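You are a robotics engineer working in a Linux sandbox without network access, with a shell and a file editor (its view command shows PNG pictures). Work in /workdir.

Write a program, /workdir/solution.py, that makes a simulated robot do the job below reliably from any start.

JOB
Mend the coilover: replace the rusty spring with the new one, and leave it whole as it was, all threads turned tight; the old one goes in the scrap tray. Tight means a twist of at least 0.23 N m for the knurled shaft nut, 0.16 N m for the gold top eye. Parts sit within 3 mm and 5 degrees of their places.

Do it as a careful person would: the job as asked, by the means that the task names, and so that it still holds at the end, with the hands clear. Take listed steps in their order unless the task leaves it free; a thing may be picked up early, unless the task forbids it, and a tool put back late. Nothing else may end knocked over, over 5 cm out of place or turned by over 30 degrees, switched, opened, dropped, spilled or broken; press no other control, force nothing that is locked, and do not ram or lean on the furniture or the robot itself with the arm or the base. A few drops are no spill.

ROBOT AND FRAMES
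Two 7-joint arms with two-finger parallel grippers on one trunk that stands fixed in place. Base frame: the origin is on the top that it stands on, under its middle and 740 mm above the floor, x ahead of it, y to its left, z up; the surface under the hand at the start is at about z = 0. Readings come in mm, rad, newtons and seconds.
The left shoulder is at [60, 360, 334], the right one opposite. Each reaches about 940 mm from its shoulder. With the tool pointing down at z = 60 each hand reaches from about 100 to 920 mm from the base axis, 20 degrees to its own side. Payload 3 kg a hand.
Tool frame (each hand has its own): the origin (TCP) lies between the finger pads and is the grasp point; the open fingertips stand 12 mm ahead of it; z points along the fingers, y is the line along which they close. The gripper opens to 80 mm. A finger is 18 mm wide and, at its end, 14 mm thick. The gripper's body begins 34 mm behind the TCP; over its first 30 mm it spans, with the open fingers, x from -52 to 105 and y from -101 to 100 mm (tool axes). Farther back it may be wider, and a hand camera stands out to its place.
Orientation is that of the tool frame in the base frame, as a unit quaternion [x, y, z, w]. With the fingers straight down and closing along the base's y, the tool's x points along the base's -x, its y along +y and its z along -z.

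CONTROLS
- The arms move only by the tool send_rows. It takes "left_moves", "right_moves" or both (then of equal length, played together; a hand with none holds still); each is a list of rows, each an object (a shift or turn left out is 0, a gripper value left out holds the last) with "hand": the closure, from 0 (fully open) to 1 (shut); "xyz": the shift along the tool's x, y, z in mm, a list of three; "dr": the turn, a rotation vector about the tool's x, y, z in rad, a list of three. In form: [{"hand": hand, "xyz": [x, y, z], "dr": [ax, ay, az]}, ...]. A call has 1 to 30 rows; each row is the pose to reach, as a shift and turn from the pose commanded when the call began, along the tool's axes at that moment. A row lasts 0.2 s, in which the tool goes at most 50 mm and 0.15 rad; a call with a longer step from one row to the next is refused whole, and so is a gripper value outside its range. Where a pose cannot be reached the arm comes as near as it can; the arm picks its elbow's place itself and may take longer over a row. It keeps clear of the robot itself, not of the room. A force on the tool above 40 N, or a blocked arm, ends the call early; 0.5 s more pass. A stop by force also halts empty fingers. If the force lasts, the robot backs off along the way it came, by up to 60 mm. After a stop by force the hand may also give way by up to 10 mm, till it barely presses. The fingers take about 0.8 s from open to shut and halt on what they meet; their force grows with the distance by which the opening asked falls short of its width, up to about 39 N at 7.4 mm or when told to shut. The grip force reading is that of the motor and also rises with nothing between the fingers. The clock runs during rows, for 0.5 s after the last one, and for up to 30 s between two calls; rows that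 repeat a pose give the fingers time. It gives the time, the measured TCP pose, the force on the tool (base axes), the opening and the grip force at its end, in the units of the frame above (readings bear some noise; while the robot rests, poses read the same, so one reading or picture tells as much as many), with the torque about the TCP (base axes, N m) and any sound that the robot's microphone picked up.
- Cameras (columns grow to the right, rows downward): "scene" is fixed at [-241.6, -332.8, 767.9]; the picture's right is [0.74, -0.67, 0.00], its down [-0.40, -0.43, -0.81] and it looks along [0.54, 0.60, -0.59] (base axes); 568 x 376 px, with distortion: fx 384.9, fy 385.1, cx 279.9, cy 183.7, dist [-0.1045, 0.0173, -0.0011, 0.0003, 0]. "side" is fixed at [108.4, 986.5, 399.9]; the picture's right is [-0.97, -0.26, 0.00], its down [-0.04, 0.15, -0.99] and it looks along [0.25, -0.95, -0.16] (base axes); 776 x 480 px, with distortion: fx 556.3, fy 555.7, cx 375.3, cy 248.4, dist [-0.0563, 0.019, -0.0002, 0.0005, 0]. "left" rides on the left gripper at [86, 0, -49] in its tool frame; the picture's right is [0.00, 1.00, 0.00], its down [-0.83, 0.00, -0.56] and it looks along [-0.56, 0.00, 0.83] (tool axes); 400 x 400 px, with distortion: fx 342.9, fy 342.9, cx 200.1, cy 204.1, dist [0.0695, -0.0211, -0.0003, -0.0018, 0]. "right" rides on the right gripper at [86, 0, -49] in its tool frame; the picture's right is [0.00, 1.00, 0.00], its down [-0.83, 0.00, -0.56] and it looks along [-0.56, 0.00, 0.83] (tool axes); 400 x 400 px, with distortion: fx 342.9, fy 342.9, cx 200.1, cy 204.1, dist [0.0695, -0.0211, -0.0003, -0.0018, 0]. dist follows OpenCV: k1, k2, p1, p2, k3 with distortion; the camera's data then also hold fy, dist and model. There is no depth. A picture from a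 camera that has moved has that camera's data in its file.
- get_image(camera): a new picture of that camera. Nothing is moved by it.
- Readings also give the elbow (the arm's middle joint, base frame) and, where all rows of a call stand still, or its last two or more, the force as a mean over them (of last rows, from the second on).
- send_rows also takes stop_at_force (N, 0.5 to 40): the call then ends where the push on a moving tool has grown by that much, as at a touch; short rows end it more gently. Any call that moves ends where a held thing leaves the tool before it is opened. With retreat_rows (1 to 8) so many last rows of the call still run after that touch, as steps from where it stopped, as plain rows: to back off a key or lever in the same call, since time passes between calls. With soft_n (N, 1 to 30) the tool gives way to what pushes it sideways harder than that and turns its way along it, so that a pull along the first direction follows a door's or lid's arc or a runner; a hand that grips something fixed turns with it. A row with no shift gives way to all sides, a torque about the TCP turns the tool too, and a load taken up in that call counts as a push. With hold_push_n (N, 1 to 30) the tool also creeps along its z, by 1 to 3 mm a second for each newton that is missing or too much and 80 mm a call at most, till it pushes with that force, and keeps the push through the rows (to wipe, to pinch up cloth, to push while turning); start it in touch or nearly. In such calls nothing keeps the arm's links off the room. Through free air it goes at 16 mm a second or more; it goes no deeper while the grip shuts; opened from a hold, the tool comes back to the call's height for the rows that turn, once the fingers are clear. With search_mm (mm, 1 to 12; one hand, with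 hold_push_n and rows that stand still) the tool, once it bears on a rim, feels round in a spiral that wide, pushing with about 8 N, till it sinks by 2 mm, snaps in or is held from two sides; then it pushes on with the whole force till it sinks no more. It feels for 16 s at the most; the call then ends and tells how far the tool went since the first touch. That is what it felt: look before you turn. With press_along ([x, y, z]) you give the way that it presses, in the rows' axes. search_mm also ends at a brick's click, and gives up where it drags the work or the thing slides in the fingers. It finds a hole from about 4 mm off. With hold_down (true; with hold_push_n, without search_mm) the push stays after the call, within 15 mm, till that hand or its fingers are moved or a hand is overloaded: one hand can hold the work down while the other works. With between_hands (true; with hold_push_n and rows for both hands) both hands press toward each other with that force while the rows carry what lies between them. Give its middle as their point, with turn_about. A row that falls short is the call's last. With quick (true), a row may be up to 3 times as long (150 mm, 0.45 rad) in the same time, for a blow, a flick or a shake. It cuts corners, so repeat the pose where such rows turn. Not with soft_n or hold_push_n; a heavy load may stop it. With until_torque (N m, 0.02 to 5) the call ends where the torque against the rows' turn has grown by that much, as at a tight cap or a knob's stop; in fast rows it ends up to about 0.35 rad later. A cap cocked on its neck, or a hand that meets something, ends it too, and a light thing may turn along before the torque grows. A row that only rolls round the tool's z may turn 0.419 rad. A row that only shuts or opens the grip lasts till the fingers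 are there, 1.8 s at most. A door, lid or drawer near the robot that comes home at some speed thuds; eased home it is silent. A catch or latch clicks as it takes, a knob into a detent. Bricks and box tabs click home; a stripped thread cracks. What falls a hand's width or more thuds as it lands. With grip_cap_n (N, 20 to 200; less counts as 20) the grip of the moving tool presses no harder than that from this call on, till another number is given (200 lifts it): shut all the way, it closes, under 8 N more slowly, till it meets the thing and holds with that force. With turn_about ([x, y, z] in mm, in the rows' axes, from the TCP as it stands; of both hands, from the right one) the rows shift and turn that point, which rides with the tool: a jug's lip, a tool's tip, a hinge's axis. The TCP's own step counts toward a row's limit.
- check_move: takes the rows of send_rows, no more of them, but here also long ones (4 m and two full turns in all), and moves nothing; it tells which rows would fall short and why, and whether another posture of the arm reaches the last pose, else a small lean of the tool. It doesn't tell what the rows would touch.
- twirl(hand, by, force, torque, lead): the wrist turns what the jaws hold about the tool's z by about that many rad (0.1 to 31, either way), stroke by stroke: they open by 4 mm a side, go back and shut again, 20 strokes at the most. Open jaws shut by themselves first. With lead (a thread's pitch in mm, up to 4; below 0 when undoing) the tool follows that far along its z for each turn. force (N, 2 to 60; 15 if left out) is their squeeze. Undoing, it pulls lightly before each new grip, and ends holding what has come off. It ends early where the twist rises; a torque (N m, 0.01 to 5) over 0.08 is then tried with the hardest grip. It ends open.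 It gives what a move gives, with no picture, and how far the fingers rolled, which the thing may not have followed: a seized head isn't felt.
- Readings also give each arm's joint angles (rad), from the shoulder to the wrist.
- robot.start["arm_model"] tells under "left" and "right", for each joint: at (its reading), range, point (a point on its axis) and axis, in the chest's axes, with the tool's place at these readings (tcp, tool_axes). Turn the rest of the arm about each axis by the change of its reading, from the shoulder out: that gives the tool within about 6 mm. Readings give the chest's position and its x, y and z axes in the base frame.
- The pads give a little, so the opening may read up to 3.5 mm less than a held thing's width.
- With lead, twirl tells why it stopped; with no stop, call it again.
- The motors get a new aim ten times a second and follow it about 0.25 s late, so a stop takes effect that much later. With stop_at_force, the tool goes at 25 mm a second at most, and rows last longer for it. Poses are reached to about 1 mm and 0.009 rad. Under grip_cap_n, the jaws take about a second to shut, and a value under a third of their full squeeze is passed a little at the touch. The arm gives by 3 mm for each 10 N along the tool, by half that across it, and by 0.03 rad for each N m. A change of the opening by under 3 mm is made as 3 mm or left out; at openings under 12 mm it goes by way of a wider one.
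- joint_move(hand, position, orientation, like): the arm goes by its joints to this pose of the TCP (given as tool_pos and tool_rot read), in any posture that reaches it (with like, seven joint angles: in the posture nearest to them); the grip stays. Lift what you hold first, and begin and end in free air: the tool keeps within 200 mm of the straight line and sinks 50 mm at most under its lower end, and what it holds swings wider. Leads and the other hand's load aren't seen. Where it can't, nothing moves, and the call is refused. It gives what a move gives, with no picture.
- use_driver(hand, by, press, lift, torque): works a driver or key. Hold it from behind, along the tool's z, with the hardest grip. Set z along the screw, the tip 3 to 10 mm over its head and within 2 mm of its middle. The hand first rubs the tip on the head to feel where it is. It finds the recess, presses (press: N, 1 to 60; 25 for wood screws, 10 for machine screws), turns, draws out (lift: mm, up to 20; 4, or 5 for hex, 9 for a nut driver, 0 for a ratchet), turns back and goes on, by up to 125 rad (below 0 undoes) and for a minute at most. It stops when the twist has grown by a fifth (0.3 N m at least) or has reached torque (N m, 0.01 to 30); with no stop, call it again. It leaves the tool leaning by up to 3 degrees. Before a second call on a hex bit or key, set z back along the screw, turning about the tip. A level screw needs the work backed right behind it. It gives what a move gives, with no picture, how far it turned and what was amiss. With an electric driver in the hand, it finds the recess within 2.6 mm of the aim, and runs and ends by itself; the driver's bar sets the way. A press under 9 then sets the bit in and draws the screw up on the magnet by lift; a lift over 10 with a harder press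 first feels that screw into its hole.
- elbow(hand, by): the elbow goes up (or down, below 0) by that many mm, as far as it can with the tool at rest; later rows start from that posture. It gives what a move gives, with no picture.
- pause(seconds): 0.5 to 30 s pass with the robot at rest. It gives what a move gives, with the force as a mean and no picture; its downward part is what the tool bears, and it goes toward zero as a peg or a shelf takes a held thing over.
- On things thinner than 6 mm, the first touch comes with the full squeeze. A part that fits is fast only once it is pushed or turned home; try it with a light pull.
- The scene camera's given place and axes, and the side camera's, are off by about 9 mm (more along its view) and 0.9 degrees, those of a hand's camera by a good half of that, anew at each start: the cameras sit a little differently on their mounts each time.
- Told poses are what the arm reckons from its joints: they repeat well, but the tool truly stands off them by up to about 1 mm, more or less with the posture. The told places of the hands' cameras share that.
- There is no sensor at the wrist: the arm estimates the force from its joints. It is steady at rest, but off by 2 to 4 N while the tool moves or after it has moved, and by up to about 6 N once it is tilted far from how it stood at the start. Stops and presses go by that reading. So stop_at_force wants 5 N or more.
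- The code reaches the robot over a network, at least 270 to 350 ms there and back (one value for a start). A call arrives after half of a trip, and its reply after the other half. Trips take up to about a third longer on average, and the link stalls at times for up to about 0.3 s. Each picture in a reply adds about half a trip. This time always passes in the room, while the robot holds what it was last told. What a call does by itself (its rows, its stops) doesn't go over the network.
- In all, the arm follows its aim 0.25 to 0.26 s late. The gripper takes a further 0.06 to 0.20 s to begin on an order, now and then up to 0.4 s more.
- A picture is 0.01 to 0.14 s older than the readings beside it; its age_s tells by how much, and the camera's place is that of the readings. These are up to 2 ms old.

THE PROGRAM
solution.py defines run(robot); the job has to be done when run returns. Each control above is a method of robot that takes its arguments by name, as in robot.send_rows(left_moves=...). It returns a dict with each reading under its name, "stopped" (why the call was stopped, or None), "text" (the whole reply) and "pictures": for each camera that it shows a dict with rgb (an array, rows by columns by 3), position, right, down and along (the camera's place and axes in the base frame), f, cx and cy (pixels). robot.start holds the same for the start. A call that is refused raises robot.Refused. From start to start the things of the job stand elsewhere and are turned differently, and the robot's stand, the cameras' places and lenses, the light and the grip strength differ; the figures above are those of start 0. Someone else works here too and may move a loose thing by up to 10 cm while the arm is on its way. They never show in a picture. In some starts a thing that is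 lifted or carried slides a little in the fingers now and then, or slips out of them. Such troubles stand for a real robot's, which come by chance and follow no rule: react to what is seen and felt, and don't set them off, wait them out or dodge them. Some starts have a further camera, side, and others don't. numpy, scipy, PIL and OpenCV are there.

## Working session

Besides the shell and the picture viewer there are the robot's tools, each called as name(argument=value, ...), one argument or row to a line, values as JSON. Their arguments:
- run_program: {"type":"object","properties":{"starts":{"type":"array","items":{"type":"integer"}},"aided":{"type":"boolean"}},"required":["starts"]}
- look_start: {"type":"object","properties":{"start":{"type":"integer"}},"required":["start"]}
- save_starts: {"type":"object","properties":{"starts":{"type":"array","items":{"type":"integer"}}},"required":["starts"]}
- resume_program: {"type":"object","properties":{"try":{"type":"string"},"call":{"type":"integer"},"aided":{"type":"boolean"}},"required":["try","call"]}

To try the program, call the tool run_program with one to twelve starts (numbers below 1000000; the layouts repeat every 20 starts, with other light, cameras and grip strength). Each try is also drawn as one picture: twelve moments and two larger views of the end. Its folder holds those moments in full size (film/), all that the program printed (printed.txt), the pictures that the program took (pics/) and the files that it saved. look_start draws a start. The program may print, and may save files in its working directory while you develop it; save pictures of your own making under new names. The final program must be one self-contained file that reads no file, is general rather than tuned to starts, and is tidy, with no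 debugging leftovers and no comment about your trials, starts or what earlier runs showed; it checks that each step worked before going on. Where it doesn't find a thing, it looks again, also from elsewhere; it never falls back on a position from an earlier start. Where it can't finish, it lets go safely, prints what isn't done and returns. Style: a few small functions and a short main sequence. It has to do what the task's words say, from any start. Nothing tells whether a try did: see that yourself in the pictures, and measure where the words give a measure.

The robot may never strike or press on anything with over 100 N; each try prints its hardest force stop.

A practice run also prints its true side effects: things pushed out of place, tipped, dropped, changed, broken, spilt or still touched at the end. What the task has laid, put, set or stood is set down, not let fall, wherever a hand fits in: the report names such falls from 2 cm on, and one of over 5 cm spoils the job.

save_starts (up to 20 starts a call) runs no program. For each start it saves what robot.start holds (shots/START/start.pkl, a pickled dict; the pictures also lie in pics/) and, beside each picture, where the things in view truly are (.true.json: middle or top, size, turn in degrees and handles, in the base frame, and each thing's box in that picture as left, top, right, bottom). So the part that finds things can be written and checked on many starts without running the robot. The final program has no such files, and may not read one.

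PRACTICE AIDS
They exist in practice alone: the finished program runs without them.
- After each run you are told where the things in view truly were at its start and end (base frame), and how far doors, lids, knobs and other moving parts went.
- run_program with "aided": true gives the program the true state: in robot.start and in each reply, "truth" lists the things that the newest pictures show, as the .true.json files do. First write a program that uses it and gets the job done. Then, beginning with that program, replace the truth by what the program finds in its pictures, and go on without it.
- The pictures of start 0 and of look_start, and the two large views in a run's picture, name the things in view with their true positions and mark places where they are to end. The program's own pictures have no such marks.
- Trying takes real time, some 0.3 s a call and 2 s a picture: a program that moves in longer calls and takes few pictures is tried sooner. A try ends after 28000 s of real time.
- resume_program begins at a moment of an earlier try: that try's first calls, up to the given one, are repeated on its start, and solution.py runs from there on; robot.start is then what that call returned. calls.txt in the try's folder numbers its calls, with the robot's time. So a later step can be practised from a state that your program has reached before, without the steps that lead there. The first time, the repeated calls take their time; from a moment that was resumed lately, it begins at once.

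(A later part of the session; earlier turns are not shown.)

```bash
cd /workdir; cat src/e_job.py
```

```text
class Thread:
    """The right hand's work on the nut or the eye, in half turns about the damper's axis."""

    def __init__(self, arm, bench, part):
        self.arm, self.bench, self.part = arm, bench, part

    def feel_axis(self):
        """Jaws that shut on a fixed part draw the hand to its middle, which corrects the axis as seen."""
        across = self.arm.rot[:, 1] * (1 - UP)
        self.bench.axis = self.bench.axis + 0.6 * across * (across @ (self.arm.pos - self.bench.axis))

    def regrip(self, yaw, undone):
        """Takes a new hold on the part, which is undone by that many rad."""
        arm, part = self.arm, self.part
        arm.open(opening_for(part) - 8)
        arm.roll(np.radians((heading_of(arm.rot[:, 0]) - 90) % 360 + 90 - yaw))
        lift = part.pitch * np.clip(undone / (2 * np.pi), 0, part.turns)
        arm.move(self.bench.damper_spot(part) + (part.height / 2 + part.hold + lift) * UP, frame(yaw))
        arm.close()
        if not arm.holding:
            raise Retry('it has come off the shaft')

    def lifts(self):
        """Pulls lightly on what is held: whether it comes along."""
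        before = self.arm.pos[2]
        self.arm.send([dict(xyz=[0, 0, -5])])
        if self.arm.pos[2] > before + 1.2:
            return True
        self.arm.send([dict(xyz=[0, 0, 5])])
        return False

    def undo(self):
        self.feel_axis()
        self.arm.roll(-np.pi / 2, self.part.pitch)
        for stroke in range(2 * self.part.turns + 10):
            if self.lifts():
                return
            self.regrip(180, (stroke + 0.5) * np.pi)
            self.feel_axis()
            self.arm.roll(-np.pi, self.part.pitch)
        raise GiveUp(f'the {self.part.name} does not come off')

    def start(self):
        self.arm.roll(np.pi / 2, self.part.pitch)
        if self.lifts():
            raise Retry('the thread did not catch')

    def run_down(self):
        """Turns the started part to just short of its seat."""
        undone = (self.part.turns - 0.25) * 2 * np.pi
        while undone > 0.41:
            self.regrip(360, undone)
            angle = min(np.pi, undone - 0.4)
            if self.arm.roll(angle, self.part.pitch, until_torque=0.7):
                raise Retry('the thread binds before its end')
            undone -= angle

    def tighten(self, steps):
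        """Turns on, by so many steps at most, until the part stands and pries the jaws open with twist to spare."""
        arm, widths, twists = self.arm, [], []
        for _ in range(steps):
            arm.roll(0.07)
            widths.append(arm.width)
            twists.append(arm.read('moment')[2])
            pried = widths[-1] - min(widths)
            if pried > self.part.pry and np.ptp(twists) > self.part.twist + 0.15:
                return
            if pried > 4:
                break
        raise Retry('it does not come tight')


class Job:
    """The steps of the repair."""

    def __init__(self, robot):
        self.right, self.left = Arm(robot, 'right'), Arm(robot, 'left')
        self.arm, self.bench = self.right, None
        self.tight, self.seen, self.setbacks = set(), set(), 0

    def use(self, arm):
        """Sends the other arm out of the way."""
        (self.left if arm is self.right else self.right).rest()
        self.arm = arm

    def overviews(self):
        """Sets of pictures of the whole table from high above, each from other places."""
        for x, tilt, outwards in ((280, 22, 0), (400, 8, 0), (220, 10, 90), (320, 10, 45)):
            self.use(self.right)
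            views = []
            for y in (-230, 0, 230):
                self.right.reach(np.array([x, y, 480.]), frame(180 + outwards * (y > 0), tilt))
                views.append(self.right.view())
            yield views

    def sight(self, *searches):
        """The poses of things that stand on the table, from the first overview that shows them all."""
        for views in self.overviews():
            fits = [fit_fixture(views, *search) for search in searches]
            if min(map(score_of, fits)) > FAIR_FIT:
                return [fit.pose for fit in fits]
        raise GiveUp('the things of the job are not all in sight')

    def survey(self):
        """Finds damper, tray, leaflet, new spring and wall, and plans where to work."""
        plate, = self.sight(PLATE)
        axis = self.calibrate(plate.middle)
        tray, leaflet, spring = self.sight(TRAY, LEAFLET, SPARE)
        self.right.reach(np.array([400, -230, 480.]), frame(180))
        self.bench = Bench(self.right, self.left, axis, tray, leaflet, wall_in(self.right.view()))
        self.bench.poses[NEW] = spring
        self.bench.plan_tower()

    def resurvey(self):
        """Looks for the tray and the leaflet again: a falling part or the hand may have knocked them."""
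        with suppress(GiveUp):
            self.bench.furnish(*self.sight(TRAY, LEAFLET))

    def calibrate(self, axis):
        """Looks at the perch from all round, near and far: that gives the camera mount's error and the axis."""
        def misses(guess):
            for view in views:
                view.mount(guess[:6])
            errors = [view.local(np.r_[guess[6:], height]) - point for view, point in zip(views, seen)]
            across_sight = [error - 0.95 * point * (error @ point) / (point @ point)
                            for error, point in zip(errors, seen)]
            return np.r_[np.ravel(across_sight), guess[:3] / 15, guess[3:6] / 0.03]

        arm, views, shape, height = self.right, [], shape_of(PERCH), PERCH.level + PERCH.height / 2
        for yaw, x, y, z in ((300, -70, 0, 470), (180, 0, 45, 340), (180, 0, 0, 270), (360, 0, 0, 270),
                             (360, 0, -45, 340), (270, -25, -35, 285), (270, -25, 35, 285), (270, 20, 0, 270),
                             (270, 0, 0, 270), (270, -110, 0, 470)):
            with suppress(Retry):
                arm.reach(axis + z * UP - frame(yaw) @ [x, y, 0], frame(yaw))
                views.append(arm.view())
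        for span in ((24, 24, 9), (3, 3, 3)):
            starts = [best_of([view], shape, lattice(axis + height * UP, span, 3), np.eye(3), 2) for view in views]
            seen = [view.local(refine([view], shape, start.pose, (1.5, 1.5, 2), (0, 0, 0)).pose.middle)
                    for view, start in zip(views, starts)]
            best = least_squares(misses, np.r_[np.zeros(6), axis[:2]], loss='soft_l1', f_scale=0.4).x
            residue, axis = np.median(abs(misses(best))), np.r_[best[6:], 0]
        if residue > 1:
            raise GiveUp('the top of the coilover cannot be made out')
        arm.camera_error = best[:6]
        return axis

    def look(self, part, guess, goal):
        """Takes two close pictures, far apart, of where the part is guessed to be; after a setback from elsewhere."""
        ways = list(islice(self.bench.viewpoints(part, guess, goal), 20))
        if not ways:
            return None
        cameras = np.array([pos + rot @ CAMERA for pos, rot in ways])
        first = 7 * self.setbacks % len(ways)
        self.use(self.right)
        views = []
        for index in (first, np.linalg.norm(cameras - cameras[first], axis=1).argmax()):
            self.right.reach(*ways[index], touch=15 if self.setbacks else None)  # a fallen part may be in the way
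            views.append(self.right.view())
        fit = locate(views, part, guess, self.bench)
        least = SURE_FIT if part is MAIN else GOOD_FIT  # the damper has parts of the main spring's colour
        return fit.pose if fit.score > least else None

    def guesses(self, part):
        """Where the part was last known to be, and then wherever something like it shows on the table."""
        yield self.bench.poses[part]
        self.seen.clear()
        self.resurvey()
        tried = []
        for views in self.overviews():
            fits = resting_fits(views, part, self.bench, lattice(TABLE, ROLLING_SPAN, 7))
            fresh = [fit for fit in fits if all(apart(fit.pose.middle, spot) > 15 for spot in tried)]
            for fit in distinct(fresh, 3, 45):
                tried.append(fit.pose.middle)
                yield fit.pose

    def find(self, part, goal):
        for guess in self.guesses(part):
            for _ in range(3):
                pose = self.look(part, guess, goal)
                if not pose:
                    break
                if np.linalg.norm(pose.middle - guess.middle) < 15:
                    self.bench.poses[part] = pose
                    return pose
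                guess = pose
        raise GiveUp(f'the {part.name} cannot be found')

    def arrived(self, part, pose, goal):
        bench = self.bench
        if goal == 'damper':
            miss = pose.middle - set_down(part, bench.damper_spot(part), pose.rot).middle
            return upright(pose) and np.linalg.norm(miss) < 3.5 and (not part.pitch or part in self.tight)
        if goal == 'tower':
            return bench.on_tower(part, pose)
        if goal == 'table':
            return level(pose) and bench.is_free(part, pose.middle, bench.posts(part), -8)
        if apart(pose.middle, bench.tray.middle) < 70:
            bench.tray, = self.sight(TRAY)
        return bench.in_tray(part, pose)

    def bring(self, part, goal):
        """Gets the part to the 'damper', the 'tower', the 'tray' or the 'table', and sees it there."""
        below = TOWER[part][0] if part in TOWER and goal in ('tower', 'damper') else None
        for _ in range(30):
            try:
                if self.setbacks > 1:
                    self.resurvey()
                pose = self.find(part, goal)
                if self.arrived(part, pose, goal):
                    self.setbacks = 0
                    return self.seen.add(part)
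                if below and below not in self.seen and apart(pose.middle, self.bench.tower) > 40:
                    self.bring(below, 'tower')
                elif not self.advance(part, pose, goal):
                    self.free(part)
            except Retry as trouble:
                print(f'{part.name}: {trouble}')
                self.seen.clear()
                self.setbacks += 1
                self.let_go()
        raise GiveUp(f'the {part.name} did not get to the {goal}')

    def advance(self, part, pose, goal, *gaps):
        """Makes the next carry towards the goal; tells whether there was one to make."""
        carry = self.bench.plan(part, pose, goal, *gaps)
        if carry:
            self.carry(part, pose, carry)
        return bool(carry)

    def set_aside(self, part, *gaps):
        return self.advance(part, self.find(part, 'table'), 'table', *gaps)

    def draw_out(self, part):
        """Rolls or drags the part a little way with the shut fingers; tells whether they could get to it."""
        drag = self.bench.drag(part, self.bench.poses[part])
        if drag:
            arm, pos, rot, shift = drag
            self.use(arm)
            arm.close()
            arm.reach(pos, rot, 70)
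            arm.lower(pos[2] - 6, 15)
            arm.press([{}] * 5 + arm.rows_to(arm.pos + shift, arm.rot, 8))
            arm.move(arm.pos + 70 * UP)
            arm.open()
        return bool(drag)

    def free(self, part):
        """Gets out a part that is hemmed in: moves its neighbours, eases the fingers in beside it or draws it out."""
        self.seen.clear()
        self.setbacks += 1
        if not (any(self.set_aside(other) and self.set_aside(part) for other in self.bench.neighbours(part))
                or (self.setbacks % 3 and self.set_aside(part, (-2, -7))) or self.draw_out(part)):
            self.right.shunned, self.left.shunned = [], []
            raise Retry('there is no way to take it from where it lies')

    def carry(self, part, pose, carry):
        """Takes the part and sets it down; if that cannot be done, it goes back to where it was."""
        bench, arm = self.bench, carry.arm
        if bench.on_damper(pose) and part not in TOWER:
            pose = Pose(np.r_[bench.axis[:2], pose.middle[2]], pose.rot)
        elif bench.on_damper(pose) and part is COUPLER and not bench.side_error.any():
            bench.side_error = (pose.middle - bench.axis) * (1 - UP)
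        elif not level(pose):
            bench.lain.append(pose.middle)
        self.use(arm)
        self.pick(part, pose, carry.rot)
        pos, end = put_point(part, pose, carry)
        threading = part.pitch and bench.on_damper(end) and not upside_down(end)
        try:
            self.put(part, end, pos, carry.put_rot)
            if threading:
                Thread(arm, bench, part).start()
        except Retry:
            if arm.holding:
                self.put(part, pose, grasp_point(part, pose, carry.rot), carry.rot)
                if threading and part is NUT and self.setbacks % 2:  # of its like ends, one takes the thread
                    bench.poses[part] = Pose(pose.middle, pose.rot * [1, -1, -1])
            elif apart(arm.pos, end.middle) < apart(arm.pos, pose.middle):
                bench.poses[part] = end
            raise
        bench.poses[part] = set_down(part, carry.spot, levelled(part, end.rot, 60))
        if threading:
            Thread(arm, bench, part).run_down()
            Thread(arm, bench, part).tighten(10 + self.setbacks if part is EYE else 36)  # the eye has to end square
            self.tight.add(part)
        arm.open(opening_for(part))

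    def pick(self, part, pose, rot):
        """Grips the part and lifts it clear, off its thread and the shaft if it is on the damper."""
        arm, grasp = self.arm, grasp_point(part, pose, rot)
        arm.open(opening_for(part))
        arm.reach(grasp, rot, max(70, SHAFT_TOP - grasp[2]) if self.setbacks else 70)
        if not arm.lower(grasp[2] + 2, 0.5):
            arm.fail(grasp, rot, 'something is in the way of the fingers')
        arm.close()
        width = width_of(part, pose, rot)
        least = width if level(pose) and part is not EYE else min(width, 14)  # it may turn a narrower side to the jaws
        if not least - 5.5 < arm.width < width + 3.5:
            arm.fail(grasp, rot, 'the fingers did not get it squarely')
        self.tight.discard(part)
        if self.bench.on_damper(pose):
            if part.pitch and not upside_down(pose):
                Thread(arm, self.bench, part).undo()
            arm.move(np.r_[arm.pos[:2], grasp[2] + SHAFT_TOP + 16 + part.height / 2 - pose.middle[2]], step=6)
        elif part is MAIN and clearance([(*place(pose, [0, 0, -40]), 15)], arm.fixtures) < 0:  # under the leaflet
            arm.move(arm.pos + 45 * pose.rot[:, 2] + 4 * UP, step=6)

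    def put(self, part, end, pos, rot):
        """Brings the held part down on its place, over the shaft if that is on the damper."""
        arm, mounting = self.arm, self.bench.on_damper(end)
        hang = pos[2] - foot_of(part, end)
        height = max(TRAVEL_HEIGHT, SHAFT_TOP + 20 + hang)
        arm.rise(height)
        arm.reach(pos, rot, SHAFT_TOP + 12 + hang - pos[2] if mounting else 30, height)
        if not arm.holding:
            raise Retry('it slipped out of the fingers')
        seated = max(pos[2] + mounting * part.pitch * part.turns, lowest(rot, CORNERS) + 1)
        if (not arm.lower(seated, 2.5) or part is NUT) and mounting and part.bore:
            arm.press([{}] * 3, search_mm=5)
            arm.lower(seated, 2.5)
        if arm.pos[2] > seated + 7:
            raise Retry('it does not go down to its place')

    def let_go(self):
        """Sets down whatever the hand still holds, and draws the hand up."""
        with suppress(Retry):
            if self.arm.holding:
                self.arm.lower(0, 0)
        self.arm.open()
        self.arm.send([dict(xyz=list(self.arm.rot.T @ (rise * UP))) for rise in (15, 30, 45, 60)])


def run(robot):
    job = Job(robot)
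    try:
        job.survey()
        for part in (NEW, EYE, NUT, PERCH, WASHER, SEAT):
            job.bring(part, 'table')
        for part in (MAIN, COUPLER, RUSTY):
            job.bring(part, 'tower')
        job.bring(RUSTY, 'tray')
        for part in (NEW, COUPLER, MAIN, SEAT, WASHER, PERCH, NUT, EYE):
            job.bring(part, 'damper')
        print('The coilover is mended.')
    except (GiveUp, robot.Refused) as reason:
        print(f'Not done: {reason}.')
    finally:
        job.let_go()
```

```bash
cd /workdir; ls runs/058_start440; cat dev/front.py; cat dev/log.py; grep -n -i "refus" runs/058_start440/*.txt | cut -c1-400 | head; sed -n 1,60p src/a_parts.py
```

```text
calls.txt
film
film.png
joint.txt
log.txt
looks.pkl
pics
printed.txt
solution.py

_open_side = Bench.open_side
Bench.open_side = lambda self, spot, posts, gaps, sides: _open_side(self, spot, posts, gaps, FRONTS + SIDES if len(sides) > 5 else sides)

import json, os, sys, pickle, time, traceback
np.set_printoptions(precision=1, suppress=True, linewidth=200)
_out = sys.stdout; sys.stdout = open('log.txt', 'w', buffering=1)
TRUTH = {}; TAG = ['survey']; JOB = []
def dump(d):
    with open('looks.pkl', 'ab') as f: pickle.dump(d, f)
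def _view(arm):
    r = arm.robot.get_image(camera=arm.side)
    T = {t['name']: t for t in r.get('truth', [])}; TRUTH.update(T)
    pic = dict(r['pictures'][arm.side]); pic['rgb'] = cv2.imencode('.png', pic['rgb'])[1]
    b = JOB[0].bench if JOB else None
    st = b and dict(axis=b.axis, side_error=b.side_error, tray=tuple(b.tray), leaflet=tuple(b.leaflet), tower=b.tower, tower_side=b.tower_side, damper_side=b.damper_side, side_room=b.side_room, poses={p.name: tuple(q) for p, q in b.poses.items()})
    dump(dict(tag=TAG[0], guess=TAG[1:], pic=pic, truth=T, pos=arm.pos, rot=arm.rot, side=arm.side, err=arm.camera_error, clock=arm.reply['clock'], bench=st))
    return View(r['pictures'][arm.side], arm.camera_error)
Arm.view = _view
def desc(rot): return '%d/%d' % (round(np.degrees(np.arctan2(-rot[0, 1], rot[1, 1])) + 180) % 360, round(np.degrees(np.arctan2(rot[2, 0], -rot[2, 2]))))
def short(part): return part.name.split()[-1] if 'spring' != part.name.split()[-1] else part.name.split()[-2]
def _st(a): return 't%d %s%s %s w%.1f F%s' % (a.reply['clock'], a.side[0], desc(a.rot), a.pos, a.width, a.read('wrist_force'))
def _dev(a):
    q = a.postures(a.pos, a.rot)
    if not q: return 'noIK'
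    P, Q = a.skeleton(a.read('joint angles'))[2], a.skeleton(q[1])[2]
    return 'dev %d %d' % (np.linalg.norm(P[5] - Q[5]), np.linalg.norm(P[3] - Q[3]))
def _tru(arm, part): return [(t['centre'], t['yaw'], t['tilt']) for t in arm.reply.get('truth', []) if t['name'] == part.name]
def _wrap(cls, name, show):
    f = getattr(cls, name)
    def g(self, *a, **k):
        try: r = f(self, *a, **k)
        except GiveUp as e:
            show(self, a, 'RAISED %s' % e); raise
        show(self, a, r); return r
    setattr(cls, name, g)
_init = Job.__init__
def init(self, robot): _init(self, robot); JOB.append(self)
Job.__init__ = init
_look = Job.look
def look(self, part, guess, goal):
    TRUTH.pop(part.name, None); TAG[:] = ['look ' + part.name, tuple(guess)]
    try: return _look(self, part, guess, goal)
    finally: TAG[:] = ['search ' + part.name]
Job.look = look
_locate = locate
def locate(views, part, guess, bench):
    fit = _locate(views, part, guess, bench); t = TRUTH.get(part.name); p = fit.pose
    tilt = tilt_of(p.rot[:, 2]); tilt = min(tilt, 180 - tilt) if part is NUT else tilt; err = p.middle - t['centre'] if t else None
    tt = t and (t['tilt'] if part in (EYE, PERCH, SEAT) else min(t['tilt'], 180 - t['tilt']))
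    bad = fit.score > GOOD_FIT and (t and (abs(err).max() > 3 or abs(tilt - tt) > 8)) or t and fit.score <= GOOD_FIT
    print('look', short(part), 't%d' % JOB[0].arm.reply['clock'], JOB[0].arm.side[0] + desc(JOB[0].arm.rot), '%.2f' % fit.score, p.middle, 'tilt %d' % tilt, 'err', err, t and 'tt %d' % t['tilt'],
          'dh %d' % ((heading_of(p.rot[:, 0]) - t['yaw'] + 90) % 180 - 90) if t and part is EYE else '', 'BAD' if bad else '')
    return fit
_wrap(Bench, 'plan', lambda b, a, r: print('  plan', short(a[0]), a[2], a[3:], r if r is None or isinstance(r, str) else f'{r.arm.side[0]}{desc(r.rot)} > {r.spot} {desc(r.put_rot)}'))
for _n in ('pick', 'put'):
    _wrap(Job, _n, lambda j, a, r, n=_n: print('  ', n, r or '', _st(j.arm), _tru(j.arm, a[0]), _dev(j.arm)))
for _n in ('undo', 'start', 'run_down', 'tighten'):
    _wrap(Thread, _n, lambda j, a, r, n=_n: print('  ', n, r or '', _st(j.arm), 'M', round(j.arm.read('moment')[2], 2), _tru(j.arm, j.part), 'axis', j.bench.axis[:2]))
_send = Arm.send
def send(self, rows, **o):
    try: return _send(self, rows, **o)
    finally:
        st = self.reply['stopped']; snd = [l[:90] for l in self.reply['text'].split('\n') if 'sound' in l or 'heard' in l]
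        if snd or (st and 'as much as was asked' not in st): print('      STOP t%d' % self.reply['clock'], self.pos, (st or '')[:110], snd)
Arm.send = send
_fail = Arm.fail
def fail(self, pos, rot, *why):
    if not why: print('      FAIL', pos, desc(rot), 'at', _st(self), self.read('joint angles'), str(sys.exc_info()[1])[:200])
    _fail(self, pos, rot, *why)
Arm.fail = fail
_roll = Arm.roll
def roll(self, angle, *a, **k):
    r = _roll(self, angle, *a, **k)
    if angle == 0.07: print('%s:%.1f:%.2f' % (desc(self.rot)[:-2], self.width, self.read('moment')[2]), end=' ')
    return r
Arm.roll = roll
_survey = Job.survey
def survey(self):
    _survey(self); b = self.bench; g = lambda n, k='centre': np.array(TRUTH.get(n, {}).get(k, [0, 0])[:2])
    print('survey t%d' % self.arm.reply['clock'], b.axis[:2], 'err', b.axis[:2] - g('gold top eye'), 'tray', b.tray.middle[:2] - g('scrap tray'), 'new', b.poses[NEW].middle[:2] - g('new spring'), 'leaf', place(b.leaflet, [96, 0, 0])[:2] - g('leaflet'), 'wall %d' % (b.wall - b.axis[0]), 'side', desc(b.damper_side), 'tower', b.tower[:2], desc(b.tower_side), 'cam', self.right.camera_error[:3], np.degrees(self.right.camera_error[3:]))
Job.survey = survey
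_run = run
def run(robot):
    try: _run(robot)
    except Exception:
        traceback.print_exc(file=sys.stdout); print('CRASH', traceback.format_exc()[-200:], file=_out)
    L = open('log.txt').read(); print('cpu %d' % time.process_time(), 'slips', L.count('left the tool'), 'BAD', L.count('BAD'), 'FAIL', L.count('FAIL'), L.strip().split('\n')[-1][:100], file=_out)
_jm = Arm.joint_move
def jm(self, pos, rot, joints):
    q0, t0 = self.joints, self.reply['clock']; way = np.array([self.skeleton(q)[0] for q in np.linspace(q0, joints, 15)]); u = way[-1] - way[0]; u = u / (np.linalg.norm(u) + 1e-6)
    clear = self.sweeps_clear(q0, joints); ok = _jm(self, pos, rot, joints)
    if clear: open('joint.txt', 'a').write('%s t%d ok%d sink %d dev %d span %.2f miss %.2f dt %.1f hold %d\n' % (self.side[0], t0, ok, min(way[0, 2], way[-1, 2]) - way[:, 2].min(), np.linalg.norm(np.cross(way - way[0], u), axis=1).max(), abs(q0 - joints).max(), abs(self.joints - joints).max(), self.reply['clock'] - t0, self.holding))
    if not ok or self.reply['stopped']: print('      JOINT', self.side[0], 'clear', clear, pos, desc(rot), 'from', desc(self.rot), (self.reply['stopped'] or '')[:80])
    return ok
Arm.joint_move = jm
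_wrap(Bench, 'drag', lambda b, a, r: print('  drag', short(a[0]), r and (r[0].side[0] + desc(r[2]), r[1], r[3])))
_wrap(Job, 'draw_out', lambda j, a, r: print('   drawn', r, _st(j.arm), _tru(j.arm, a[0])))
_wrap(Bench, 'furnish', lambda b, a, r: print('  furnish', [(p - TRUTH[n]['centre'][:2]) for p, n in ((b.tray.middle[:2], 'scrap tray'), (place(b.leaflet, [96, 0, 0])[:2], 'leaflet')) if n in TRUTH]))
"""Mends the coilover.

The right arm takes the parts off one by one, parks them, swaps the spring and builds up again.
Discs, nut and eye are held from above. Springs and coupler sit too deep on the shaft for that: they
are held from the side and wait on the upright main spring (the "tower"), where the hand fits.
Every part is looked at before it is taken and after it is put; one that fell is found and stood up.
The left arm only fetches what the right one cannot reach.
Lengths are in mm and in the base frame; yaw, tilt and heading are in degrees.
"""
from collections import namedtuple
from contextlib import suppress
from itertools import chain, islice, product
from operator import attrgetter

import cv2
import numpy as np
from scipy.optimize import least_squares
from scipy.spatial.transform import Rotation

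# level: height of the part's foot on the damper; hold, side_hold: how far over its middle it is gripped;
# pry: how far it forces the turning jaws apart once it is tight.
Part = namedtuple('Part', 'name colour radius bore height level hold side_hold pitch turns twist pry', defaults=[0] * 5)
EYE = Part('gold top eye', 'gold', 15, 0, 40, 203, 7.5, 12, pitch=1.25, turns=4, twist=0.16, pry=1.3)
NUT = Part('knurled shaft nut', 'grey', 15.4, 4.8, 10, 192, 8.5, pitch=1.5, turns=6, twist=0.23, pry=0.8)
PERCH = Part('black top perch', 'black', 26, 5.4, 12, 180, 8)
WASHER = Part('bronze thrust washer', 'bronze', 21, 5.4, 8, 172, 10)
SEAT = Part('white spring seat', 'white', 27, 5.4, 12, 160, 12)
MAIN = Part('yellow main spring', 'gold', 25.7, 18.8, 80, 84, 32, 30)
COUPLER = Part('red spring coupler', 'red', 28, 15.5, 16, 72, 9, 5)
RUSTY = Part('rusty spring', 'rust', 25.7, 18.8, 26, 50, 7, 13)
NEW = Part('new spring', 'blue', 25.7, 18.8, 26, 50, 7, 13)
ONE_WAY_UP = (EYE, NUT, PERCH, SEAT)
STEP = 4.3  # the length of the narrow ends of perch, seat and coupler
# What each ring stands on in the tower, and the height of its foot there.
TOWER = {MAIN: (None, 0), COUPLER: (MAIN, 76), RUSTY: (COUPLER, 88), NEW: (COUPLER, 88)}

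# Least and greatest hue, saturation and brightness, with the table's grey at brightness 1.
COLOURS = {'red': ((-20, .45, .15), (12, 1, 9)), 'rust': ((13, .4, .15), (32, 1, 1.1)),
           'bronze': ((20, .4, .3), (36, 1, 9)), 'gold': ((35, .45, .2), (60, 1, 9)),
           'green': ((75, .1, .1), (185, 1, .8)), 'blue': ((200, .4, .15), (245, 1, 9)),
           'black': ((-60, 0, 0), (300, .4, .55)), 'grey': ((-60, 0, .3), (300, .25, 9)),
           'white': ((-60, 0, 1.08), (300, .3, 9)), 'paper': ((-60, 0, 1.33), (300, .3, 9))}
FAIR_FIT, GOOD_FIT, SURE_FIT = 0.17, 0.3, 0.4

TABLE, TABLE_SPAN, ROLLING_SPAN = (330, 100, 0), (330, 560, 0), (460, 720, 0)
TRAY_SPOTS = [(0, 0, 4), (0, 14, 4), (0, -14, 4), (28, 0, 4), (-28, 0, 4)]
SHAFT_TOP = 208
TRAVEL_HEIGHT, SWING_HEIGHT = 275, 360
TIGHTEST_HEIGHT = 125  # the wrist is level with the shoulder, so the elbow is bent most
ROOMY = 16
LEEWAY = 5  # a tilted hand may let go this far over the table
UP = np.array([0., 0., 1.])

# Points of the hand, in tool axes.
CAMERA, SIGHT = np.array([86, 0, -49]), np.array([-0.56, 0, 0.83])
FINGERTIPS = np.array([(9, 0, 12), (-9, 0, 12)])
CORNERS = np.vstack([FINGERTIPS, (-50, 0, -42), (105, 0, -34)])
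SIDE_POSTURES = [0.9, 0.3, 0.0, 2.4, 2.4, 1.15, 0.3], [0.9, 0.3, 0.0, 2.4, 2.4, 1.15, -2.8]
REST_POSTURE = [0.8, -0.5, -1.3, 1.7, -0.45, 1.55, 0.0]
DRAWN_IN_POSTURE = [0.0, -0.7, 0.0, 2.4, 0.0, 1.44, 0.0]
```

```bash
cd /workdir; grep -n "JOINT" runs/058_start440/log.txt | head -40 | cut -c1-250; head -30 runs/058_start440/joint.txt | cut -c1-300; cat dev/t_plan.py
```

```text
52:      JOINT r clear False [461.9 -43.3 360. ] 120/72 from 45/72 
53:      JOINT r clear True [ 399.1 -359.9  454.3] 180/0 from 45/72 
62:      JOINT r clear False [461.9 -43.3 360. ] 120/72 from 45/72 
63:      JOINT r clear True [ 399.1 -359.9  454.3] 180/0 from 45/72 
72:      JOINT r clear False [461.9 -43.3 360. ] 120/72 from 45/72 
73:      JOINT r clear True [ 399.1 -359.9  454.3] 180/0 from 45/72 
82:      JOINT r clear False [461.9 -43.3 360. ] 120/72 from 45/72 
83:      JOINT r clear True [ 399.1 -359.9  454.3] 180/0 from 45/72 
92:      JOINT r clear False [461.9 -43.3 360. ] 120/72 from 45/72 
93:      JOINT r clear True [ 399.1 -359.9  454.3] 180/0 from 45/72 
102:      JOINT r clear False [461.9 -43.3 360. ] 120/72 from 45/72 
103:      JOINT r clear True [ 399.1 -359.9  454.3] 180/0 from 45/72 
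112:      JOINT r clear False [461.9 -43.3 360. ] 120/72 from 45/72 
113:      JOINT r clear True [ 399.1 -359.9  454.3] 180/0 from 45/72 
122:      JOINT r clear False [461.9 -43.3 360. ] 120/72 from 45/72 
123:      JOINT r clear True [ 399.1 -359.9  454.3] 180/0 from 45/72 
132:      JOINT r clear False [461.9 -43.3 360. ] 120/72 from 45/72 
133:      JOINT r clear True [ 399.1 -359.9  454.3] 180/0 from 45/72 
142:      JOINT r clear False [461.9 -43.3 360. ] 120/72 from 45/72 
143:      JOINT r clear True [ 399.1 -359.9  454.3] 180/0 from 45/72 
158:      JOINT r clear False [461.9 -43.3 360. ] 120/72 from 45/72 
159:      JOINT r clear True [ 399.1 -359.9  454.3] 180/0 from 45/72 
165:      JOINT r clear True [275.8 129.3 360. ] 45/72 from 180/22 
169:      JOINT r clear False [461.9 -43.3 360. ] 120/72 from 45/72 
170:      JOINT r clear True [ 399.1 -359.9  454.3] 180/0 from 45/72 
185:      JOINT r clear False [461.9 -43.3 360. ] 120/72 from 45/72 
186:      JOINT r clear True [ 399.1 -359.9  454.3] 180/0 from 45/72 
195:      JOINT r clear False [461.9 -43.3 360. ] 120/72 from 45/72 
196:      JOINT r clear True [ 399.1 -359.9  454.3] 180/0 from 45/72 
205:      JOINT r clear False [461.9 -43.3 360. ] 120/72 from 45/72 
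206:      JOINT r clear True [ 399.1 -359.9  454.3] 180/0 from 45/72 
215:      JOINT r clear False [461.9 -43.3 360. ] 120/72 from 45/72 
216:      JOINT r clear True [ 399.1 -359.9  454.3] 180/0 from 45/72 
225:      JOINT r clear False [461.9 -43.3 360. ] 120/72 from 45/72 
226:      JOINT r clear True [ 399.1 -359.9  454.3] 180/0 from 45/72 
235:      JOINT r clear False [461.9 -43.3 360. ] 120/72 from 45/72 
236:      JOINT r clear True [ 399.1 -359.9  454.3] 180/0 from 45/72 
245:      JOINT r clear False [461.9 -43.3 360. ] 120/72 from 45/72 
246:      JOINT r clear True [ 399.1 -359.9  454.3] 180/0 from 45/72 
255:      JOINT r clear False [461.9 -43.3 360. ] 120/72 from 45/72 
l t0 ok1 sink 0 dev 52 span 1.25 miss 0.04 dt 2.9 hold 0
r t4 ok1 sink 0 dev 18 span 0.53 miss 0.00 dt 1.9 hold 0
r t11 ok1 sink 0 dev 7 span 2.31 miss 0.24 dt 4.8 hold 0
r t16 ok1 sink 0 dev 4 span 2.16 miss 0.31 dt 4.4 hold 0
r t26 ok1 sink 0 dev 0 span 3.17 miss 0.06 dt 5.2 hold 0
r t51 ok1 sink 0 dev 34 span 1.02 miss 0.00 dt 4.5 hold 0
r t86 ok1 sink 1 dev 1 span 3.54 miss 0.10 dt 5.8 hold 0
r t95 ok1 sink 0 dev 0 span 3.15 miss 0.02 dt 5.2 hold 0
r t214 ok1 sink 0 dev 4 span 2.90 miss 0.06 dt 5.0 hold 1
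r t250 ok1 sink 0 dev 0 span 3.16 miss 0.02 dt 5.3 hold 0
r t411 ok1 sink 0 dev 21 span 2.65 miss 0.04 dt 4.6 hold 1
r t426 ok1 sink 0 dev 1 span 0.72 miss 0.03 dt 2.0 hold 0
r t434 ok1 sink 2 dev 2 span 2.92 miss 0.02 dt 5.0 hold 0
r t444 ok1 sink 0 dev 13 span 4.16 miss 0.15 dt 6.6 hold 0
r t454 ok1 sink 0 dev 0 span 3.16 miss 0.04 dt 5.2 hold 0
r t490 ok1 sink 0 dev 0 span 3.13 miss 0.04 dt 5.2 hold 0
r t546 ok1 sink 0 dev 0 span 3.13 miss 0.04 dt 5.4 hold 0
r t567 ok1 sink 0 dev 31 span 4.26 miss 0.04 dt 6.9 hold 0
r t578 ok1 sink 0 dev 0 span 3.14 miss 0.11 dt 5.3 hold 0
r t616 ok1 sink 0 dev 0 span 3.13 miss 0.11 dt 5.2 hold 0
r t661 ok1 sink 0 dev 6 span 2.69 miss 0.10 dt 4.8 hold 0
r t683 ok1 sink 0 dev 7 span 2.96 miss 0.05 dt 5.0 hold 0
r t702 ok1 sink 0 dev 29 span 2.16 miss 0.05 dt 3.9 hold 0
r t710 ok1 sink 0 dev 0 span 3.15 miss 0.11 dt 5.2 hold 0
r t762 ok1 sink 7 dev 12 span 2.19 miss 0.00 dt 3.9 hold 0
r t773 ok1 sink 12 dev 110 span 2.63 miss 0.04 dt 4.6 hold 0
r t825 ok0 sink 0 dev 177 span 2.30 miss 2.30 dt 0.0 hold 1
r t825 ok1 sink 0 dev 0 span 0.23 miss 0.08 dt 1.5 hold 1
r t845 ok1 sink 0 dev 208 span 2.45 miss 0.01 dt 4.4 hold 0
r t854 ok1 sink 0 dev 132 span 2.45 miss 0.05 dt 7.3 hold 0
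from tv import *
np.set_printoptions(precision=0)
class Rb: pass
START = pickle.load(open('/workdir/shots/0/start.pkl', 'rb'))
def make(ax, tray, tyaw, leaf, lyaw, new):
    r = Rb(); r.start = START; h = attitude(lyaw + 90)
    R, L = Arm(r, 'right'), Arm(r, 'left'); b = Bench(R, L, np.r_[ax, 0], Pose(np.r_[tray, 0], attitude(tyaw)), Pose(np.r_[leaf, 0] - 86 * h[:, 0], h), ax[0] + 432)
    b.poses[NEW] = Pose(np.r_[new, 13], np.eye(3))
    return b, R, L
LEAF = {0: ([600, 330], -90), 1: ([510, 125], -80), 6: ([570, 300], -90), 9: ([544, 363], -83), 18: ([642, 110], -99)}
def bench(i):
    if i >= 20:
        g = np.random.default_rng(i); ax = np.array([g.choice([218, 268, 318, 368], p=[.1, .25, .25, .4]), g.choice([-30, 20, 70, 120, 170, 220], p=[.1, .15, .35, .2, .12, .08])], float)
        if i >= 1000: ax = np.array([168 + 50 * (i % 6), -80 + 50 * (i // 6 % 8)], float)
        while True:
            a, d = np.radians(g.uniform(70, 200)), g.choice([g.uniform(92, 180), g.uniform(92, 310)]); new = ax + d * np.array([np.cos(a), np.sin(a)])
            leaf, ly = ax + (g.uniform(165, 290), g.uniform(55, 295)), g.uniform(-104, -76); tray = ax + (g.uniform(-60, 200), g.uniform(-360, -184))
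            out = make(ax, tray, g.uniform(-125, -50), leaf, ly, new); b = out[0]
            if (620 < leaf[0] + 96 + 210 * abs(np.cos(np.radians(ly))) or i >= 1000) and clearance([(*new, 0, 26)], b.posts(NEW)) > 12 and apart(tray, (60, -360)) > 215 and tray[1] > -300 and new[0] > 60 and (i < 200 or clearance([(*tray, 0, 85)], b.right.fixtures) > 0): return out
    T = layout(i); lf = T.get('leaflet') or dict(centre=LEAF[i][0], yaw=LEAF[i][1])
    return make(np.array(T['gold top eye']['centre'][:2]), T['scrap']['top'][:2], T['scrap']['yaw'], lf['centre'][:2], lf['yaw'], T['new spring']['centre'][:2])
def desc(rot): return '%d/%d' % (round(np.degrees(np.arctan2(-rot[0, 1], rot[1, 1])) + 180) % 360, round(np.degrees(np.arctan2(rot[2, 0], -rot[2, 2]))))
def sim(b, R, L, p, goal):
    out = ''
    for k in range(6):
        pose = b.poses[p]; po = b.posts(p)
        if {'table': lambda: level(pose) and b.is_free(p, pose.middle, po, -8), 'tower': lambda: b.on_tower(p, pose), 'tray': lambda: b.in_tray(p, pose), 'damper': lambda: b.on_damper(pose) and upright(pose)}[goal](): return out
        c = b.plan(p, pose, goal)
        if not c:
            c = b.plan(p, pose, 'table', (-2, -7)); out += ' EASE'
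        if not c and b.drag(p, pose):
            b.poses[p] = Pose(pose.middle + b.drag(p, pose)[3], pose.rot); out += ' DRAG'; continue
        if not c: raise GiveUp('none for %s %s' % (p.name, goal))
        pos, end = put_point(p, pose, c)
        b.poses[p] = set_down(p, c.spot, levelled(p, end.rot, 60)); out += f' {c.arm.side[0]}{desc(c.rot)}>{desc(c.put_rot)}'
    return out + ' LOOP'
STEPS = [(p, 'table') for p in (NEW, EYE, NUT, PERCH, WASHER, SEAT)] + [(p, 'tower') for p in (MAIN, COUPLER, RUSTY)] + [(RUSTY, 'tray')] + [(p, 'damper') for p in (NEW, COUPLER, MAIN, SEAT, WASHER, PERCH, NUT, EYE)]
def work(i):
    t = time.time(); b, R, L = bench(i)
    try:
        b.plan_tower(); out = [sim(b, R, L, p, g) for p, g in STEPS]
        return f'{i} {b.axis[:2]} {desc(b.damper_side)[:-3]} tower {b.tower[:2]} {desc(b.tower_side)[:-3]} | {out[0]} | {out[9]} | {out[10].rsplit(" ", 1)[0]} | carries {"".join(out).count(">")} %.0fs' % (time.time() - t)
    except GiveUp as e: return f'{i} {b.axis[:2]} {e}'
if __name__ == '__main__':
    from multiprocessing import Pool
    with Pool(2) as p:
        for o in p.imap(work, range(int(sys.argv[1]), int(sys.argv[2]))): print(o, flush=True)
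```

```bash
cd /workdir; grep -n "joint_move" runs/058_start440/calls.txt | sed -n 24,32p | cut -c1-420; sed -n 60,217p src/a_parts.py
```

```text
346:346 715.3 s joint_move
366:366 766.3 s joint_move
370:370 778.2 s joint_move
395:395 826.9 s joint_move
404:404 849.4 s joint_move
410:410 862.2 s joint_move
423:423 893.2 s joint_move
432:432 914.7 s joint_move
438:438 927.8 s joint_move
DRAWN_IN_POSTURE = [0.0, -0.7, 0.0, 2.4, 0.0, 1.44, 0.0]

# The columns of rot are the thing's own axes: z runs through a bore, x along the eye's ring or the tray.
Pose = namedtuple('Pose', 'middle rot')
Fit = namedtuple('Fit', 'score pose')
# An arm takes a part with the tool axes rot, and sets it down on the spot with the tool axes put_rot.
Carry = namedtuple('Carry', 'arm rot spot put_rot')
score_of = attrgetter('score')


class GiveUp(Exception):
    """The job cannot be finished."""


class Retry(GiveUp):
    """A step went wrong in a way that a new look and another go may mend."""


def attitude(heading, tilt=0, roll=0):
    """A thing's axes, with its top tilted towards the heading."""
    return Rotation.from_euler('ZYZ', [heading, tilt, roll], degrees=True).as_matrix()


def frame(yaw, tilt=0):
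    """Tool axes with the camera on the yaw side and the fingers tilted from the vertical that way."""
    return attitude(yaw, -tilt) * [1, -1, -1]


def frames(*tilts):
    """Tool axes all round at these tilts, the easiest first."""
    return [frame(270 + turn, tilt) for tilt in tilts for turn in sorted(range(-180, 180, 15), key=abs)]


SIDES = [frame(yaw, 72) for yaw in (90, 105, 75, 120, 60)]
FRONTS = [frame(yaw, 72) for yaw in (45, 30)]  # for a damper that has the leaflet close beside it


def top_grip(part):
    """Tool axes for a part on the damper, from above; the twelve-sided discs are held by their flats."""
    return frame(270 if part.pitch else 285)


def tilt_of(axis):
    return np.degrees(np.arccos(np.clip(axis[2], -1, 1)))


def heading_of(direction):
    return np.degrees(np.arctan2(direction[1], direction[0]))


def angle_between(a, b):
    return np.degrees(np.arccos(np.clip(((a * b).sum() - 1) / 2, -1, 1)))


def apart(a, b):
    return np.hypot(a[0] - b[0], a[1] - b[1])


def place(pose, points):
    return pose.middle + np.asarray(points) @ pose.rot.T


def upright(pose):
    return pose.rot[2, 2] > 0.999


def upside_down(pose):
    return pose.rot[2, 2] < -0.5


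def level(pose):
    return abs(pose.rot[2, 2]) > 0.999


def levelled(part, rot, limit):
    """The attitude, made exactly upright or upside down if it is within the limit of that."""
    if rot[2, 2] < 0 and part not in ONE_WAY_UP:
        rot = rot * [1, -1, -1]
    tilt = tilt_of(rot[:, 2])
    return attitude(heading_of(rot[:, 0]), 180 * (tilt > 90)) if abs(tilt - 90) > 90 - limit else rot


def extent(part, rot, direction):
    """How far the part reaches from its middle in that direction."""
    x, y, z = direction @ rot
    if part is EYE:
        return max(14.3 * np.hypot(x, z) + 6.8 * abs(y) + 5.7 * z, -20 * z)
    return np.hypot(x, y) * part.radius + abs(z) * part.height / 2


def top_of(part, pose):
    return pose.middle + extent(part, pose.rot, UP) * UP


def foot_of(part, pose):
    return pose.middle[2] - extent(part, pose.rot, -UP)


def set_down(part, spot, rot):
    return Pose(spot + extent(part, rot, -UP) * UP, rot)


def width_of(part, pose, rot):
    """The part's width between the jaws."""
    return sum(extent(part, pose.rot, side * rot[:, 1]) for side in (1, -1))


def opening_for(part):
    return 2 * part.radius + 22


def lowest(rot, points):
    """The least height of the TCP at which these points of the hand clear the table."""
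    return 1.2 - (points @ rot[2]).min()


def grasp_point(part, pose, rot):
    """Where the TCP goes to hold the part; from the side it stays short, to keep the camera off the shaft."""
    top = pose.rot[:, 2] * (-1 if upside_down(pose) else 1)
    along = rot[:, 2] @ top
    if part.side_hold and along > -0.53:
        offset = part.side_hold * top - 4 * (rot[:, 2] - along * top)
    else:
        offset = (part.hold - STEP * (part is SEAT and upside_down(pose))) * top
    point = pose.middle + offset - rot[:, 1] * (rot[:, 1] @ offset)
    if not level(pose):
        point[2] += part.bore * abs(rot[:, 1] @ top)
    return np.r_[point[:2], max(point[2], lowest(rot, FINGERTIPS))]


def put_point(part, pose, carry):
    """Where the TCP is when the carry has set the part down, and the part's pose then."""
    turn = carry.put_rot @ carry.rot.T
    end = set_down(part, carry.spot, turn @ pose.rot)
    return end.middle + turn @ (grasp_point(part, pose, carry.rot) - pose.middle), end


def look_point(part, pose, rot):
    """Where the TCP goes for the camera to see the part from close by."""
    return top_of(part, pose) + 15 * UP - 60 * rot[:, 2]


def wall_at(x):
    """A wall across the back of the table, as a very wide post."""
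    return x + 1e5, 0, 1e5, 2000


def clearance(balls, posts):
    """Least gap between balls (x, y, z, radius) and upright posts (x, y, radius, height)."""
    balls, posts = np.asarray(balls, float)[..., None, :], np.asarray(posts, float)
    beside = np.hypot(balls[..., 0] - posts[:, 0], balls[..., 1] - posts[:, 1]) - posts[:, 2]
    return (np.maximum(beside, balls[..., 2] - posts[:, 3]) - balls[..., 3]).min(axis=(-1, -2))


def in_sight(camera, points, posts):
    """Whether the line from the camera to each of the points passes no post."""
    lines = np.linspace(points, points + 0.8 * (camera - points), 12, axis=-2)
    return clearance(np.insert(lines, 3, 0, axis=-1), posts) > 0
```

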